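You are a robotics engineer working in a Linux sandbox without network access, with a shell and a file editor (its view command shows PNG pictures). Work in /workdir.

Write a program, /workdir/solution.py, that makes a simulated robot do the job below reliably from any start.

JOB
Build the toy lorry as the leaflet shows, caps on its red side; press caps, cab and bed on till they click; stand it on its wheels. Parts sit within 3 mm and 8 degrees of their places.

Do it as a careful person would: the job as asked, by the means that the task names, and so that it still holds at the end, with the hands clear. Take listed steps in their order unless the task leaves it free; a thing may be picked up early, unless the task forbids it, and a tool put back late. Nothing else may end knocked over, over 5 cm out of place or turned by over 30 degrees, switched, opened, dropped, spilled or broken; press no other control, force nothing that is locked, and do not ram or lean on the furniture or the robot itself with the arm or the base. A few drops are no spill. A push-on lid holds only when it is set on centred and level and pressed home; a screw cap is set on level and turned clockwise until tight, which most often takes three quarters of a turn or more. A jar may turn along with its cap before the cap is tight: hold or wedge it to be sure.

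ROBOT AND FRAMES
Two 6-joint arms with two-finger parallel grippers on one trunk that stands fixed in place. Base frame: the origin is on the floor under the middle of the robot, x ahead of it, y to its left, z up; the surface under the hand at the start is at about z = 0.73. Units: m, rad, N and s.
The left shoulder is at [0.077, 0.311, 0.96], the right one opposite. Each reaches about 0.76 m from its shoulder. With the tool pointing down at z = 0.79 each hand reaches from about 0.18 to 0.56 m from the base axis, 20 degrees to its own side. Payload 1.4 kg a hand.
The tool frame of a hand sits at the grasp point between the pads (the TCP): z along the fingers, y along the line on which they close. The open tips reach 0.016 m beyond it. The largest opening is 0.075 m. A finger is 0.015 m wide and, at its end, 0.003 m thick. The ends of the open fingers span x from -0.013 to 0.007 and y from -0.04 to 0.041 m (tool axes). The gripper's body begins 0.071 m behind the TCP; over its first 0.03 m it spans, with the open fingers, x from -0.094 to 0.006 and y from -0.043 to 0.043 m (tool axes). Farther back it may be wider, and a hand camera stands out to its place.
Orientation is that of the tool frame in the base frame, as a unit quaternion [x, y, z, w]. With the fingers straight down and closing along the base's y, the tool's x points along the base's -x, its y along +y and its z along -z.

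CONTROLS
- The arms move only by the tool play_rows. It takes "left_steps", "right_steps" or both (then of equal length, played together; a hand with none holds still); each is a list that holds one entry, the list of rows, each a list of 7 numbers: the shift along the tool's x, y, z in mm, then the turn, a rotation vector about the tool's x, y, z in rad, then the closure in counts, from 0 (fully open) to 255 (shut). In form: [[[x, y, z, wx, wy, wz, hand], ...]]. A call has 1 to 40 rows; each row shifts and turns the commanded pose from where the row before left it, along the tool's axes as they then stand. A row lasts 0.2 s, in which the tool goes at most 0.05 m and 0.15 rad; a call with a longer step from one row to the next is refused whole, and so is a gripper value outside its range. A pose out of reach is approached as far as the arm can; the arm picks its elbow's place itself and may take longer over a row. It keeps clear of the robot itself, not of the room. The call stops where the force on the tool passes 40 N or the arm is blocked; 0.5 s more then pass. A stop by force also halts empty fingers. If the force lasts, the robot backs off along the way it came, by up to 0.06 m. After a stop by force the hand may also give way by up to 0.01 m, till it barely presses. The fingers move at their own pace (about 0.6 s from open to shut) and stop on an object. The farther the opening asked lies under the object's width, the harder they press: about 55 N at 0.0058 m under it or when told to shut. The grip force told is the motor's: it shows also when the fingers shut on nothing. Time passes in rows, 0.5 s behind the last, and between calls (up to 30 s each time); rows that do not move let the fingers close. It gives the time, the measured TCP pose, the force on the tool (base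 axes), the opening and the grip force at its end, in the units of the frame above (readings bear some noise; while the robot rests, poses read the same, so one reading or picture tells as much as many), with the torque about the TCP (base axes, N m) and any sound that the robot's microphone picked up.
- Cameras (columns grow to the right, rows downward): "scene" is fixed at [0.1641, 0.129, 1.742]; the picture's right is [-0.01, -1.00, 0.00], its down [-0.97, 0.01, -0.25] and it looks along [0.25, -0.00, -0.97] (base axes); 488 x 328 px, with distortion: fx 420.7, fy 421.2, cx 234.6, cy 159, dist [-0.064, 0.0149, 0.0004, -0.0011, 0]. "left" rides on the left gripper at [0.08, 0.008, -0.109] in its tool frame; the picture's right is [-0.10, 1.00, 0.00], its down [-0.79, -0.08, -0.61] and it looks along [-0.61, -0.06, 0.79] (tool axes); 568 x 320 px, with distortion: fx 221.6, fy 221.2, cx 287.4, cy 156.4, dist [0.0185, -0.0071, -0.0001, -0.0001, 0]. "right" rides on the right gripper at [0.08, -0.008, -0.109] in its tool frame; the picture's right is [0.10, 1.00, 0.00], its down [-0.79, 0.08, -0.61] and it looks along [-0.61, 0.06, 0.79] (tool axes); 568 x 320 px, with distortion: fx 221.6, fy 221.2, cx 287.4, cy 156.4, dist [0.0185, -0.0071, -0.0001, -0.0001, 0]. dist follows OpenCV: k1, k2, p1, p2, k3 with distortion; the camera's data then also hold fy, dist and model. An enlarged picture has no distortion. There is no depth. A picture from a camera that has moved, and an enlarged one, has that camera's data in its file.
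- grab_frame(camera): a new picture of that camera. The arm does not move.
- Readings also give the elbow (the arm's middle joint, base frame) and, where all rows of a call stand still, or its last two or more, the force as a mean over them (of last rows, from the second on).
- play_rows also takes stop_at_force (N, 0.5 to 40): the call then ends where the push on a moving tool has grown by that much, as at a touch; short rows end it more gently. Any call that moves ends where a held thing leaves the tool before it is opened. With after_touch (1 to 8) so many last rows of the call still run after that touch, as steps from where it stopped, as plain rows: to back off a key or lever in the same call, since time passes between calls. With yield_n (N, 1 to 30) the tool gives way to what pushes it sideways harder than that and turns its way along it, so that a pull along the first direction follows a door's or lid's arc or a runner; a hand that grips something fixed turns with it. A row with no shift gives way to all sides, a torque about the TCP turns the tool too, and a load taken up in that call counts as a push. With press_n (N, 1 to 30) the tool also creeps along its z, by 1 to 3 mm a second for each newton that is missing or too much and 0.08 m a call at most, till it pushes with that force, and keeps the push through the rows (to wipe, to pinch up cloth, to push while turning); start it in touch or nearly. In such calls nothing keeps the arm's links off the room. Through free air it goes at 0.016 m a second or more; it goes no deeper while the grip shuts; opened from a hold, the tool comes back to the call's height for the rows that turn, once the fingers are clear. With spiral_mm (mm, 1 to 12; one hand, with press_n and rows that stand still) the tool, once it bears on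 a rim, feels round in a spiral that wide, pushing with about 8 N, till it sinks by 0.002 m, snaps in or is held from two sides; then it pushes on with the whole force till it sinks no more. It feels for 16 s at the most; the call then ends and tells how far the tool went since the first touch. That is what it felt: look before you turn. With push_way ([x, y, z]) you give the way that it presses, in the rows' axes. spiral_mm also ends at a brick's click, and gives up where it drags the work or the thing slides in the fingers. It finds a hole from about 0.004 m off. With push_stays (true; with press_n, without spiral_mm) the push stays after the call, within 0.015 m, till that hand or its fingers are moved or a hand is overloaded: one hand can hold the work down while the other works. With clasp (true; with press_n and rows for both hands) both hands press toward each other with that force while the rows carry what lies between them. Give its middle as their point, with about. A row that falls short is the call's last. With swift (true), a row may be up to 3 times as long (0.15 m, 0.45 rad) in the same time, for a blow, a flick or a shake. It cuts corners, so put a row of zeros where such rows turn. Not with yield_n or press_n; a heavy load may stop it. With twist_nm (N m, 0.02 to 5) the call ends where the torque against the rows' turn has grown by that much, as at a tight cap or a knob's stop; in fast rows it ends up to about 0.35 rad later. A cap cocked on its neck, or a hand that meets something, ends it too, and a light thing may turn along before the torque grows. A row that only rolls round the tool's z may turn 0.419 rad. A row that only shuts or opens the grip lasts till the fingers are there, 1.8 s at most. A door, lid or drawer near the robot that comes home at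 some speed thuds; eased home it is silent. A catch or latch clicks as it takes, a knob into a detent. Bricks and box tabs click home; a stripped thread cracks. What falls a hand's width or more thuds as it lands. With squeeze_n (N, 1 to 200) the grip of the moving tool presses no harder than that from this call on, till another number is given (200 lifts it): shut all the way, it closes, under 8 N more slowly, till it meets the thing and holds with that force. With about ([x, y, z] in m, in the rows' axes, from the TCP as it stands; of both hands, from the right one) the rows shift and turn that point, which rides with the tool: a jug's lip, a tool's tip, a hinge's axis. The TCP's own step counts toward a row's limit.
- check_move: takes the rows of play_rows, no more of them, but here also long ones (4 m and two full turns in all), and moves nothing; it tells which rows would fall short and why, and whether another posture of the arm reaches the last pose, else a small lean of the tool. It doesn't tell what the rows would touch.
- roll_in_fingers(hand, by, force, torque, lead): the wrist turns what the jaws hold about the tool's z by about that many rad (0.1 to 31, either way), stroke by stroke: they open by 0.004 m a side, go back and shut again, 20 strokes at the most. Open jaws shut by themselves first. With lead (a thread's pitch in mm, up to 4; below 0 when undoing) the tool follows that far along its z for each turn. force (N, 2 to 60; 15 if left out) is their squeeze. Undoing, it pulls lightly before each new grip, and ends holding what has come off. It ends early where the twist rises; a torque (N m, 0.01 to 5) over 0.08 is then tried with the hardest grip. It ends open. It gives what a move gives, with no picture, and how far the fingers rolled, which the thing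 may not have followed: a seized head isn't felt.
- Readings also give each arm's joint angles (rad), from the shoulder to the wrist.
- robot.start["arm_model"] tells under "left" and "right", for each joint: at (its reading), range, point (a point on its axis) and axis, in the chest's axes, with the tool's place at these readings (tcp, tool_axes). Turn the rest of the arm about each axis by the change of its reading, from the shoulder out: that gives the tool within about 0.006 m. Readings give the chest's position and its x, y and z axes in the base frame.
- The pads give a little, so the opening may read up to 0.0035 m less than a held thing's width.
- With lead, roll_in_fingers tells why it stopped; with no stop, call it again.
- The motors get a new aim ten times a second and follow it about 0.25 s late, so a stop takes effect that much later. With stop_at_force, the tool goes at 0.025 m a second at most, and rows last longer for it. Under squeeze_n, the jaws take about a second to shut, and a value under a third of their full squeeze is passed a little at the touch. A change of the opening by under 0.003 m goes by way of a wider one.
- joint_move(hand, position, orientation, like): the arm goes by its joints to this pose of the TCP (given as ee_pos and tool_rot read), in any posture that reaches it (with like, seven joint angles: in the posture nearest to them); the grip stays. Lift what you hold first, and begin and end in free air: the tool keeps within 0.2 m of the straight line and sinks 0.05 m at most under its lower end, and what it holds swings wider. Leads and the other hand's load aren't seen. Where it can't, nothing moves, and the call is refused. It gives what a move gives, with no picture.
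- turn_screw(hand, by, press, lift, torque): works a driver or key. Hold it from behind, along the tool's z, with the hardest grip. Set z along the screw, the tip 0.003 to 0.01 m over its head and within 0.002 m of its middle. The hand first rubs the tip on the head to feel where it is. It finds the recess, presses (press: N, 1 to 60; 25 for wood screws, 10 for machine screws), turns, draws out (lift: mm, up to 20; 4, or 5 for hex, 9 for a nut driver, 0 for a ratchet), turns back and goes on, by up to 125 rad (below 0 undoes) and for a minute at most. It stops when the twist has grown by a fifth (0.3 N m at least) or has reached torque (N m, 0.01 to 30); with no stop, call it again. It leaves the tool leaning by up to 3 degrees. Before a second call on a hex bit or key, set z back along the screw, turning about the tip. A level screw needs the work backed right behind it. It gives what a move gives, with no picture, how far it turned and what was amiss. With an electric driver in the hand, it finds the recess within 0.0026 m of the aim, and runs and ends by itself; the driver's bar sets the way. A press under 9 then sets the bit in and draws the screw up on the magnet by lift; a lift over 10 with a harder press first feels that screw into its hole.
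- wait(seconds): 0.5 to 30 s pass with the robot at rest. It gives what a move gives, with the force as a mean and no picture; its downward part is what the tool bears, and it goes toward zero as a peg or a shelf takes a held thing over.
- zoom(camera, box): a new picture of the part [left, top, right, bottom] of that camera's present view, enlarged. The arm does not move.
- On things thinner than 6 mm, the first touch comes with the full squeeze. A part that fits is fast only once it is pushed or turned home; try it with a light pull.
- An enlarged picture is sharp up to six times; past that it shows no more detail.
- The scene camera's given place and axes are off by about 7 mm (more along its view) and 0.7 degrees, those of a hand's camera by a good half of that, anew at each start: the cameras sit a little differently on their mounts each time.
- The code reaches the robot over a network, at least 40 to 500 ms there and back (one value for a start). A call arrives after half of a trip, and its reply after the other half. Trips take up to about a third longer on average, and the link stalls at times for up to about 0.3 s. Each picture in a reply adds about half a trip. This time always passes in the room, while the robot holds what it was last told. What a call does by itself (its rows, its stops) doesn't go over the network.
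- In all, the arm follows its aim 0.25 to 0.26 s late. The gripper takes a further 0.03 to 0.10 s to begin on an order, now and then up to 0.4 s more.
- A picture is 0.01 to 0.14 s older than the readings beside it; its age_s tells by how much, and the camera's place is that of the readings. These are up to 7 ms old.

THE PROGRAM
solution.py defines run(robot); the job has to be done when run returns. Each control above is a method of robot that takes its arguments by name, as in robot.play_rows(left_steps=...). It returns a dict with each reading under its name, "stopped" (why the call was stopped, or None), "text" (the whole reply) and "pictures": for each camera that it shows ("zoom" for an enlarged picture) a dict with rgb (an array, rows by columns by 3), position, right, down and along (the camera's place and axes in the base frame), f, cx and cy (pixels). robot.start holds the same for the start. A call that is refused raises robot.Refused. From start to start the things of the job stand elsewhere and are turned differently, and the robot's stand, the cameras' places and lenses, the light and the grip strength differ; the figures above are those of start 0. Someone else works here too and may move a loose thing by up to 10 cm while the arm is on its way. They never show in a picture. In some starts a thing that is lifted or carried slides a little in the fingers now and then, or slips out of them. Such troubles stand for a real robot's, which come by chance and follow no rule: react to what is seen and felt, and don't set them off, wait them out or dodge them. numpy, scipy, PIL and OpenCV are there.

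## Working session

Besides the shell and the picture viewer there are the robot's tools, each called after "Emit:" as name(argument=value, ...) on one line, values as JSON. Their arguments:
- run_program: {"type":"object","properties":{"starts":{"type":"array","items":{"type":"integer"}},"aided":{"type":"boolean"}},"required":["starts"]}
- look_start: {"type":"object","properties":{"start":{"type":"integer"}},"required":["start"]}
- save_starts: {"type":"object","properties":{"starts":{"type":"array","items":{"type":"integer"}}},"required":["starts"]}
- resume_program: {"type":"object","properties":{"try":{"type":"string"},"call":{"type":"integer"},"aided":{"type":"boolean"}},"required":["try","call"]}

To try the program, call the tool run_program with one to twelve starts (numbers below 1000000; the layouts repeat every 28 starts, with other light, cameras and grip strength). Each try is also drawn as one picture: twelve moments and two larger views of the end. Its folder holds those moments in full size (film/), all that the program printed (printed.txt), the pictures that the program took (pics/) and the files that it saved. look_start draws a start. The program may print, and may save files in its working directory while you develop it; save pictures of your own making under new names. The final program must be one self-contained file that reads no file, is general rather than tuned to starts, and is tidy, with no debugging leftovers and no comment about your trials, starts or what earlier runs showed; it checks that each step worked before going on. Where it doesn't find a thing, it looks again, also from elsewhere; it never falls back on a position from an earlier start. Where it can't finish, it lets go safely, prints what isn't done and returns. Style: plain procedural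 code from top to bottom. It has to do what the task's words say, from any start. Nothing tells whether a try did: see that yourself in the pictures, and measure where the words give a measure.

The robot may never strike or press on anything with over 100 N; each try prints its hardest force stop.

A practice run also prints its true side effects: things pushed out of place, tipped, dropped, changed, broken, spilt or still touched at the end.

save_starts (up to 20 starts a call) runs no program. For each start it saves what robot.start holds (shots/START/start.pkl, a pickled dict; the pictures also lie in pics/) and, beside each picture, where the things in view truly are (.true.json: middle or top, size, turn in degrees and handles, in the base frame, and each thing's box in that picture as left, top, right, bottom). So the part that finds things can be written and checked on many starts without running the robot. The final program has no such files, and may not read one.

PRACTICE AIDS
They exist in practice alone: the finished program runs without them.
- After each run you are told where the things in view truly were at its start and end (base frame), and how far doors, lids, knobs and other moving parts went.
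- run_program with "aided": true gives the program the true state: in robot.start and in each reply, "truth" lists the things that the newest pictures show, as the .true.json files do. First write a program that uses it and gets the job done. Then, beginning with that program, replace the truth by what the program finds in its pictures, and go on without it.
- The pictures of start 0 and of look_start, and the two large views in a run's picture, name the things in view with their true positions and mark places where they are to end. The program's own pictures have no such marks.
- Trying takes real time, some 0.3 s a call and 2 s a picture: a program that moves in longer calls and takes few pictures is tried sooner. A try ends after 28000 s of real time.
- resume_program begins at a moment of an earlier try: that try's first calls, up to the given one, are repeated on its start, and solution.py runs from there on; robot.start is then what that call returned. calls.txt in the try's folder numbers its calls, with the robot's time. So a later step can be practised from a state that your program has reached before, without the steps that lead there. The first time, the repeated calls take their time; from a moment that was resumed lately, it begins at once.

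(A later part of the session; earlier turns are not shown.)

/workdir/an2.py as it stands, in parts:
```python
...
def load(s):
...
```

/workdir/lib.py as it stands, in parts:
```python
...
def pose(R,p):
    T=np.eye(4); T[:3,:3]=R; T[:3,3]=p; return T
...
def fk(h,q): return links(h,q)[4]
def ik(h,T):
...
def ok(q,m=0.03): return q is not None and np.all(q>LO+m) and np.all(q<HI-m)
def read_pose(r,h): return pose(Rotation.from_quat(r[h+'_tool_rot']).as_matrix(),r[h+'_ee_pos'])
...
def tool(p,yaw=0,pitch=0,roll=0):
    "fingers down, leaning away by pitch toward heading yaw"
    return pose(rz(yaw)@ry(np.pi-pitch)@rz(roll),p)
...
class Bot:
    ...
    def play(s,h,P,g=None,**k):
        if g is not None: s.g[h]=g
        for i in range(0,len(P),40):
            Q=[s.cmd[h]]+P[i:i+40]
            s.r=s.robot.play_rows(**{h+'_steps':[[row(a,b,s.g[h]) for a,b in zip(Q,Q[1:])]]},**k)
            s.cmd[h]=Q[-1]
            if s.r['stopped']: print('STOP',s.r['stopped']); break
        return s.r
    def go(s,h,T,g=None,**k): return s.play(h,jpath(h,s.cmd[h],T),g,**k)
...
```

View /workdir/v/m.png

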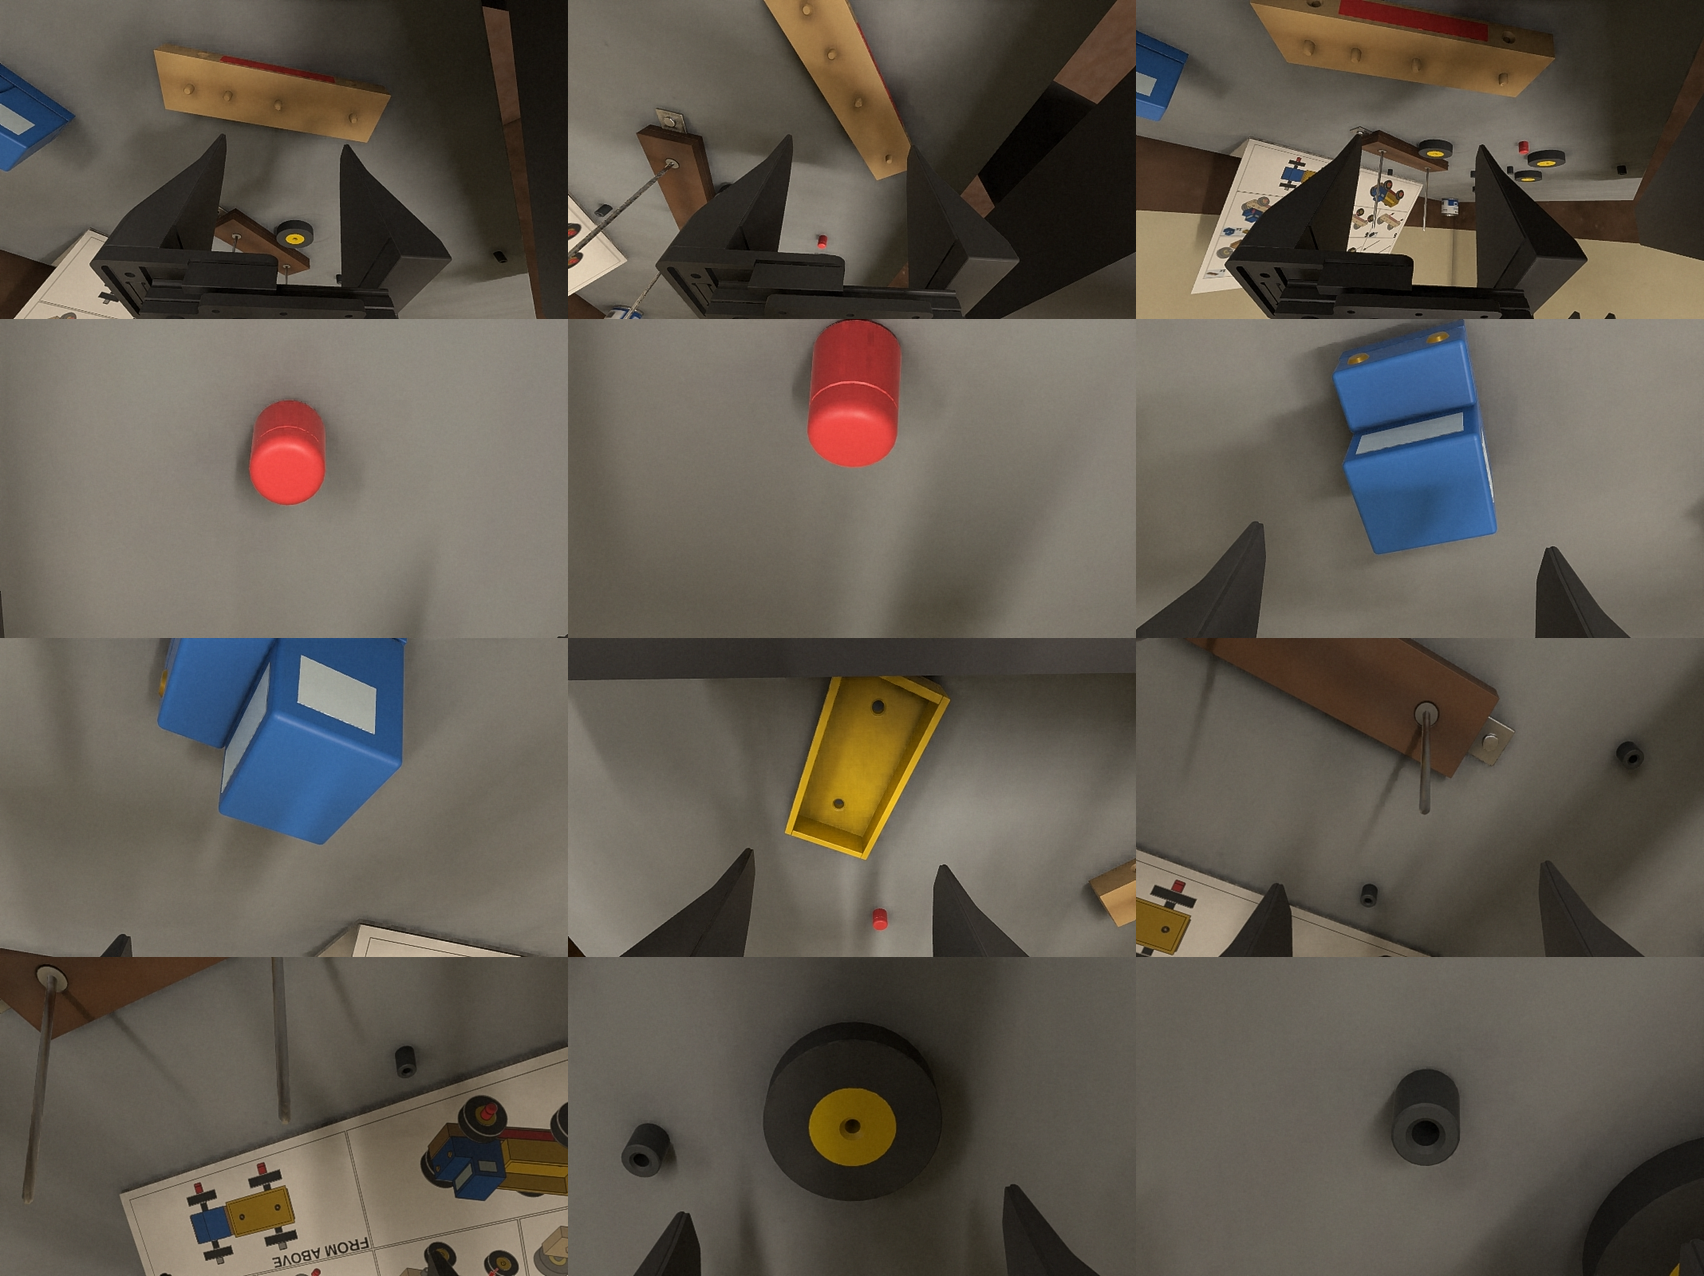

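```bash
cd /workdir
cat > solution.py <<'E'
import sys; sys.path.append('/workdir')
from lib import *
D=np.array([4,11,9,7,7,7])*1e-3
def run(robot):
    b=Bot(robot); rng=np.random.default_rng(2); log=[]
    h='right'; b.go('left',tool([0.25,0.5,1.02],0.8))
    def rq(): return ik(h,read_pose(b.r,h))
    for trial in range(12):
        while True:
            T=tool([rng.uniform(0.3,0.5),rng.uniform(-0.45,-0.2),rng.uniform(0.83,0.9)],rng.uniform(-0.6,0.6),rng.uniform(0,0.6))
            if ok(ik(h,T),0.2): break
        b.go(h,T); qt=ik(h,T); qc=qt.copy(); q=rq()
        seq=[(qc.copy(),q,b.r['right_ee_pos'],qt)]
        sgn=np.sign(qc-q)
        mode=trial%3
        targets=[T]*4+[pose(T[:3,:3],T[:3,3]-[0,0,0.005*k]) for k in (1,2,3,4)]
        for G in targets:
            qt=ik(h,G); e=qt-q
            if mode==0:
                qn=qt+D*np.clip(e/0.002,-1,1)
                P=[fk(h,qn)]
            elif mode==1:
                want=np.where(abs(e)>0.001,np.sign(e),sgn)
                qn=qc+e+(want-sgn)*D*0.7; sgn=want
                P=[fk(h,qn)]
            else:
                qn=qt
                P=[fk(h,qt+D*a) for a in (1.6,1.6,-1.3,-1.3,1.0,1.0,-0.7,-0.7,0)]
            b.play(h,P); qc=qn; q=rq(); seq.append((qc.copy(),q,b.r['right_ee_pos'],qt))
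        log.append((mode,seq))
    pickle.dump(log,open('log.pkl','wb'))
E
```

```text
(no output)
```

Emit:
run_program(starts=[5])

```text
start 5: the program ran to its end; ended at 169 s after 109 calls; force stops 0; side effects: none; picture: runs/009_start5/film.png
truly, at the start (base frame, m): lorry chassis middle [0.372, 0.005, 0.742], turned 65.0 degrees; steel axle middle [0.5, 0.015, 0.799], turned -90.0 degrees; toy wheel middle [0.435, 0.399, 0.737], turned 13.0 degrees; short spacer middle [0.416, -0.113, 0.737], turned 157.0 degrees; toy wheel middle [0.54, 0.239, 0.737], turned 167.0 degrees; short spacer middle [0.423, -0.214, 0.737], turned 119.0 degrees; steel axle middle [0.5, -0.095, 0.799], turned -90.0 degrees; toy wheel middle [0.449, 0.297, 0.737], turned 172.0 degrees; toy wheel middle [0.365, 0.231, 0.737], turned 24.0 degrees; short spacer middle [0.575, 0.012, 0.737], turned -98.0 degrees; red cap middle [0.407, -0.294, 0.737], turned -151.0 degrees; red cap middle [0.501, -0.199, 0.737], turned -24.0 degrees; lorry cab middle [0.338, -0.211, 0.755], turned -152.0 degrees; load bed middle [0.412, -0.359, 0.744], turned 176.0 degrees
truly, at the end (base frame, m): lorry chassis middle [0.372, 0.005, 0.742], turned 65.0 degrees; steel axle middle [0.5, 0.015, 0.799], turned -90.0 degrees; toy wheel middle [0.435, 0.399, 0.737], turned 13.0 degrees; short spacer middle [0.416, -0.113, 0.737], turned 157.0 degrees; toy wheel middle [0.54, 0.239, 0.737], turned 167.0 degrees; short spacer middle [0.423, -0.214, 0.737], turned 119.0 degrees; steel axle middle [0.5, -0.095, 0.799], turned -90.0 degrees; toy wheel middle [0.449, 0.297, 0.737], turned 172.0 degrees; short spacer middle [0.531, 0.039, 0.737], turned -152.0 degrees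; toy wheel middle [0.365, 0.231, 0.737], turned 24.0 degrees; short spacer middle [0.575, 0.012, 0.737], turned -98.0 degrees; red cap middle [0.407, -0.294, 0.737], turned -151.0 degrees; red cap middle [0.501, -0.199, 0.737], turned -24.0 degrees; lorry cab middle [0.338, -0.211, 0.755], turned -152.0 degrees; load bed middle [0.412, -0.359, 0.744], turned 176.0 degrees; leaflet middle [0.727, -0.038, 0.863], turned -96.0 degrees
```

```bash
cd /workdir; python3 - <<'E'
from lib import *
import glob
log=pickle.load(open(sorted(glob.glob('runs/*/log.pkl'))[-1],'rb'))
for mode,seq in sorted(log,key=lambda l:l[0]):
    print(mode,' '.join('(%.1f %.1f %.1f)'%tuple(1000*(np.array(p)-fk('right',qt)[:3,3])) for qc,q,p,qt in seq))
for mode,seq in log[:3]:
    print(mode)
    q0=seq[0][3]
    for qc,q,p,qt in seq: print('  cmd',((qc-q0)*1000).round().astype(int),'got',((q-q0)*1000).round().astype(int),'want',((qt-q0)*1000).round().astype(int))
E
```

```text
0 (4.0 6.9 -1.0) (1.8 3.5 -0.5) (1.1 2.2 -0.9) (1.0 2.2 -1.0) (1.0 2.2 -1.0) (0.7 1.8 1.0) (-0.2 1.1 -0.7) (-0.6 0.7 -0.5) (-0.4 1.8 -1.0)
0 (0.4 2.3 0.8) (-0.0 0.1 -0.2) (0.5 1.6 0.3) (-1.2 -0.5 -0.1) (0.8 1.9 -0.0) (-0.1 -0.2 -1.5) (1.0 0.8 -0.1) (-0.0 -0.4 -1.1) (-0.1 0.6 0.1)
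0 (-0.6 -1.2 -3.2) (-1.2 -0.1 -1.6) (-0.6 -0.0 -0.7) (-0.7 0.5 -0.9) (-0.6 0.3 -0.9) (0.7 -0.6 -1.6) (-0.8 -0.1 -3.5) (-0.8 -0.5 -2.4) (-0.4 0.4 -2.9)
0 (0.5 3.8 -4.3) (-0.6 2.3 -1.2) (-0.9 0.8 -1.2) (-0.6 0.9 -0.6) (0.4 0.8 -0.5) (-0.5 0.5 -1.2) (-0.7 0.6 -1.4) (-1.5 0.7 -1.6) (0.2 0.4 -0.0)
1 (-2.8 3.8 0.9) (1.6 -0.8 0.4) (1.5 -0.4 0.7) (0.3 0.2 -0.3) (0.7 -0.3 -0.6) (0.3 -1.2 2.1) (-1.3 0.1 -1.5) (0.3 1.0 -0.1) (-1.7 -1.0 0.9)
1 (-0.3 1.5 -4.2) (0.1 0.2 -0.8) (0.6 -1.2 0.3) (0.7 -0.8 0.4) (0.2 -0.7 0.3) (1.2 -0.6 1.6) (-0.8 0.2 0.7) (0.5 0.0 -0.5) (-0.3 0.6 0.4)
1 (-1.3 0.1 -0.7) (-0.1 0.3 -0.2) (1.2 0.8 -0.3) (-0.3 -0.3 -0.3) (-0.6 -0.1 -0.0) (0.7 0.1 1.8) (-0.3 -0.2 0.4) (1.0 0.5 0.5) (-1.0 1.4 0.3)
1 (-4.3 -1.2 -8.2) (-0.3 0.1 -1.8) (0.9 2.0 0.1) (0.7 -0.1 1.6) (-1.4 -0.3 -1.0) (0.8 0.7 3.6) (1.7 -0.6 2.7) (-0.9 0.3 0.3) (0.0 0.2 -0.9)
2 (-3.5 3.7 -6.8) (-0.8 0.6 -1.9) (-2.4 0.3 -2.5) (0.9 0.2 -1.0) (-1.0 -0.0 -3.1) (-0.2 -0.3 -2.3) (-0.2 -0.1 -1.3) (-1.2 1.1 -1.7) (-1.7 1.4 -1.5)
2 (-0.8 4.2 1.1) (0.4 0.5 -2.7) (-2.6 0.6 -4.0) (-1.8 0.6 -5.4) (-0.5 0.4 -3.8) (-0.1 0.1 -3.6) (0.2 0.7 -0.3) (-0.6 1.0 -1.3) (-0.8 0.9 -3.2)
2 (-1.6 -1.5 1.9) (-2.2 -0.9 -3.4) (-1.9 0.6 -2.9) (-1.1 -0.5 -3.1) (-0.0 -0.4 -2.2) (-1.0 1.8 -2.4) (-2.2 2.4 -4.4) (-1.1 1.6 -2.9) (0.1 1.6 -2.7)
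2 (-0.3 -0.5 1.5) (-0.6 1.5 -1.3) (-1.6 0.2 -3.6) (-0.2 1.4 -3.2) (0.2 0.6 -3.5) (-0.4 0.3 -2.2) (0.6 0.7 0.2) (-2.3 0.9 -4.8) (-1.9 0.6 -1.8)
0
  cmd [0 0 0 0 0 0] got [ 21  20 -19  12  -3  17] want [0 0 0 0 0 0]
  cmd [ -4 -11   9  -7   7  -7] got [11  9 -8  5 -2  8] want [0 0 0 0 0 0]
  cmd [ -4 -11   9  -7   6  -7] got [ 7  8 -6  4 -1  6] want [0 0 0 0 0 0]
  cmd [ -4 -11   9  -7   3  -7] got [ 7  8 -5  3 -1  6] want [0 0 0 0 0 0]
  cmd [ -4 -11   9  -7   3  -7] got [ 7  8 -5  3 -1  6] want [0 0 0 0 0 0]
  cmd [ -4   8  22 -28   3  -7] got [  5   7  10 -17  -1   4] want [  0   8  13 -21   0   0]
  cmd [ -4  27  35 -50   5  -7] got [  2  15  30 -46  -2   1] want [  0  16  26 -43   0   0]
  cmd [ -4  36  48 -71   7  -4] got [  0  23  44 -67  -3  -1] want [  0  25  39 -64   0   0]
  cmd [  0  46  60 -93   7   2] got [  6  35  55 -88   3   5] want [  0  35  51 -86   0   0]
1
  cmd [0 0 0 0 0 0] got [ 10 -13  15   0  11  14] want [0 0 0 0 0 0]
  cmd [-10  13 -15   0 -11 -14] got [-2  3 -5 -1 -5 -5] want [0 0 0 0 0 0]
  cmd [-2 -5  3  1  4  1] got [ 3  2 -5  1  8  0] want [0 0 0 0 0 0]
  cmd [-11  -7   9   0 -14   1] got [-2  2 -2  1 -7 -1] want [0 0 0 0 0 0]
  cmd [ -4  -9  11 -11   4   2] got [ 1  2  0 -4  3  0] want [0 0 0 0 0 0]
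  cmd [-10  14  19 -26  -9   1] got [ -4   2  11 -21  -2   1] want [  0  10   8 -18   0   0]
  cmd [ -1  31  24 -40   3   0] got [  0  21  20 -37   1  -2] want [  0  20  16 -36   0   0]
  cmd [ -1  40  28 -57  -9   2] got [  2  32  20 -50  -2   0] want [  0  30  24 -54   0   0]
  cmd [ -9  49  39 -79   3   2] got [ -3  32  41 -77   0   1] want [  0  41  31 -72   0   0]
2
  cmd [0 0 0 0 0 0] got [  8   8  17 -11   6  12] want [0 0 0 0 0 0]
  cmd [0 0 0 0 0 0] got [ 1  5  1  1  0 -2] want [0 0 0 0 0 0]
  cmd [0 0 0 0 0 0] got [ 1  5  3  3  4 -1] want [0 0 0 0 0 0]
  cmd [0 0 0 0 0 0] got [ 2  6 -4  0  0 -3] want [0 0 0 0 0 0]
  cmd [0 0 0 0 0 0] got [ 0  6  4 -5  2  1] want [0 0 0 0 0 0]
  cmd [  0   8  11 -18   0   0] got [ -2  13  12 -23  -2  -2] want [  0   8  11 -18   0   0]
  cmd [  0  15  21 -36   0   0] got [  0  19  22 -39   0  -3] want [  0  15  21 -36   0   0]
  cmd [  0  24  31 -55   0   0] got [  1  29  29 -49  -3   1] want [  0  24  31 -55   0   0]
  cmd [  0  32  40 -73   0   0] got [  2  33  46 -73   1   3] want [  0  32  40 -73   0   0]
```

```bash
mkdir -p /workdir/src; cd /workdir
cat > src/10_geometry.py <<'E'
"""Builds the toy lorry on the two axles that stand in the jig, then stands it on its wheels.

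The hand cameras find the parts by colour and measure them by fitting their outlines. A Kalman
filter joins these measurements and learns on the way how far each arm truly is from its readings.
"""
import itertools
from types import SimpleNamespace

import cv2
import numpy as np
from scipy.spatial import ConvexHull
from scipy.spatial.transform import Rotation

MM = 0.001
DEG = np.pi / 180
UP = np.array([0.0, 0.0, 1.0])
HANDS = ("left", "right")


class GiveUp(Exception):
    """A step cannot be finished."""


# ---------------------------------------------------------------- poses


def turn_x(a):
    c, s = np.cos(a), np.sin(a)
    return np.array([[1, 0, 0], [0, c, -s], [0, s, c]])


def turn_y(a):
    c, s = np.cos(a), np.sin(a)
    return np.array([[c, 0, s], [0, 1, 0], [-s, 0, c]])


def turn_z(a):
    c, s = np.cos(a), np.sin(a)
    return np.array([[c, -s, 0], [s, c, 0], [0, 0, 1]])


def rotation(vector):
    return cv2.Rodrigues(np.array(vector, float))[0]


def rotation_vector(R):
    return Rotation.from_matrix(R).as_rotvec()


def pose(position=(0, 0, 0), R=np.eye(3)):
    T = np.eye(4)
    T[:3, :3], T[:3, 3] = R, position
    return T


def inverse(T):
    return pose(-T[:3, :3].T @ T[:3, 3], T[:3, :3].T)


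def apply(T, points):
    return np.asarray(points) @ T[:3, :3].T + T[:3, 3]


def shifted(T, shift):
    return pose(T[:3, 3] + shift, T[:3, :3])


def nudged(T, step):
    """T after a shift and a turn about its own origin, both along the axes T is given in."""
    return pose(T[:3, 3] + step[:3], rotation(step[3:]) @ T[:3, :3])


def difference(A, B):
    """The step that nudges B to A."""
    return np.r_[A[:3, 3] - B[:3, 3], rotation_vector(A[:3, :3] @ B[:3, :3].T)]


def yaw_of(T):
    return np.arctan2(T[1, 0], T[0, 0])


def leaning(position, heading, lean):
    """A tool pose with the fingers down, leaning so that they point toward the heading."""
    return pose(position, turn_z(heading) @ turn_y(np.pi - lean))


def norm(v):
    return np.linalg.norm(v, axis=-1)


# ---------------------------------------------------------------- the arms

BASE = {"left": np.array([0.06, 0.3, 0.96]), "right": np.array([0.06, -0.3, 0.96])}
OUTWARD = {"left": 1.0, "right": -1.0}
SHOULDER, UPPER_ARM, WRIST = 0.02, 0.264, 0.074
FOREARM, FOREARM_BEND = np.hypot(0.06, 0.245), np.arctan2(0.06, 0.245)
WRIST_TO_TCP = np.array([0.044, 0.0, 0.1663])
JOINT_LOW = np.array([-2.58, -1.535, 0.40, -1.535, -1.535, -2.059])
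JOINT_HIGH = np.array([2.58, 2.059, 3.054, 1.535, 1.535, 2.059])


def arm_chain(hand, q):
    """Shoulder, elbow, forearm's end, wrist frame and tool pose for six joint angles."""
    swing, tilt = turn_z(q[0]), q[1] + q[2] + q[3]
    out = swing[:, 0]
    shoulder = BASE[hand] + SHOULDER * out
    elbow = shoulder + UPPER_ARM * (np.sin(q[1]) * out + np.cos(q[1]) * UP)
    slope = q[1] + q[2] - FOREARM_BEND
    end = elbow + FOREARM * (np.sin(slope) * out + np.cos(slope) * UP)
    wrist = pose(end + WRIST * (np.sin(tilt) * out + np.cos(tilt) * UP), swing @ turn_y(tilt))
    R = wrist[:3, :3] @ turn_x(q[4]) @ turn_z(q[5])
    return shoulder, elbow, end, wrist, pose(wrist[:3, 3] + R @ WRIST_TO_TCP, R)


def tool_pose(hand, q):
    return arm_chain(hand, q)[4]


def joint_angles(hand, T):
    """Joint angles for a tool pose, elbow up; a pose out of reach gives a straight elbow."""
    wrist = T[:3, 3] - T[:3, :3] @ WRIST_TO_TCP - BASE[hand]
    swing = np.arctan2(wrist[1], wrist[0])
    R = turn_z(-swing) @ T[:3, :3]
    tilt = np.arctan2(R[0, 2], R[2, 2]) % (2 * np.pi)
    out = np.hypot(wrist[0], wrist[1]) - SHOULDER - WRIST * np.sin(tilt)
    up = wrist[2] - WRIST * np.cos(tilt)
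    cosine = (out**2 + up**2 - UPPER_ARM**2 - FOREARM**2) / (2 * UPPER_ARM * FOREARM)
    bend = np.arccos(np.clip(cosine, -1, 1))
    lift = np.arctan2(out, up) - np.arctan2(FOREARM * np.sin(bend), UPPER_ARM + FOREARM * np.cos(bend))
    elbow = bend + FOREARM_BEND
    return np.array([swing, lift, elbow, tilt - lift - elbow,
                     -np.arcsin(np.clip(R[1, 2], -1, 1)), np.arctan2(R[1, 0], R[1, 1])])


def joint_room(q):
    """How far the nearest joint is from its end."""
    return min((q - JOINT_LOW).min(), (JOINT_HIGH - q).min())


def gravity_load(hand, q):
    """Rough torques of the arm's own weight on its joints, under which the joints flex."""
    shoulder, elbow, end, wrist, tool = arm_chain(hand, q)
    middle = wrist[:3, 3]
    masses = np.array([1.3, 1.0, 0.45, 1.0])
    centres = np.array([(shoulder + elbow) / 2, (elbow + end) / 2, (end + middle) / 2, middle + 0.05 * tool[:3, 2]])
    load = np.zeros(6)
    for joint, (origin, axis) in enumerate(zip((shoulder, elbow, end, middle), wrist[:3, [1, 1, 1, 0]].T)):
        lever = masses[joint:] @ (centres[joint:] - origin)
        load[joint + 1] = 9.81 * (lever[0] * axis[1] - lever[1] * axis[0])
    return load
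E
cat > meas.py <<'E'
# manual measurement helper: back-project pixels of scene zooms onto planes
from lib import *
import json
def pic(n):
    p=json.load(open(f'runs/003_start4/pics/{n:03d}_zoom.json')); return {k:np.array(v) for k,v in p.items()}
def bp(p,u,z,off):
    u=(np.array(u,float)-off)/1.6
    d=p['right']*(u[0]-p['cx'])/p['f']+p['down']*(u[1]-p['cy'])/p['f']+p['along']
    return p['position']+d*(z-p['position'][2])/d[2]
def height(p,ub,ut,off,z0=0.73):
    B=bp(p,ub,z0,off); zs=np.linspace(0.72,0.88,1601)
    return zs[np.argmin([np.linalg.norm(bp(p,ut,z,off)[:2]-B[:2]) for z in zs])]-z0
p=pic(8); o=np.array([0,0])
print('jig h',height(p,(470,484),(470,438),o),'split',height(p,(470,484),(470,464),o))
c=[bp(p,u,0.75,o) for u in [(171,313),(470,438),(574,410)]]; print(np.linalg.norm(c[0]-c[1]),np.linalg.norm(c[2]-c[1]))
a=[bp(p,u,0.75,o) for u in [(267,320),(463,398)]]; print(a,np.linalg.norm(a[0]-a[1]), height(p,(463,398),(474,93),o,0.75))
p=pic(10); o=np.array([0,523])
print('cab base',height(p,(260,928),(260,883),o),'top',height(p,(260,928),(266,684),o),'bonnet',height(p,(533,884),(533,758),o))
c=[bp(p,u,0.738,o) for u in [(160,793),(260,883),(436,855),(533,841)]]; print([np.linalg.norm(x-c[1]) for x in c])
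p=pic(11); o=np.array([781,523])
print('bed',height(p,(1083,959),(1083,920),o),height(p,(1083,959),(1091,826),o))
p=pic(9); o=np.array([781,0])
E
python3 meas.py
```

```text
jig h 0.016800000000000037 split 0.007299999999999973
0.17020943961147403 0.05151395444821379
[array([0.5616, 0.0124, 0.75  ]), array([ 0.5614, -0.0981,  0.75  ])] 0.11050755797668835 0.11230000000000007
cab base 0.009299999999999975 top 0.05010000000000003 bonnet 0.026599999999999957
[np.float64(0.04546176215155832), np.float64(0.0), np.float64(0.038811519641708626), np.float64(0.06043396641417772)]
bed 0.007900000000000018 0.027200000000000002
```

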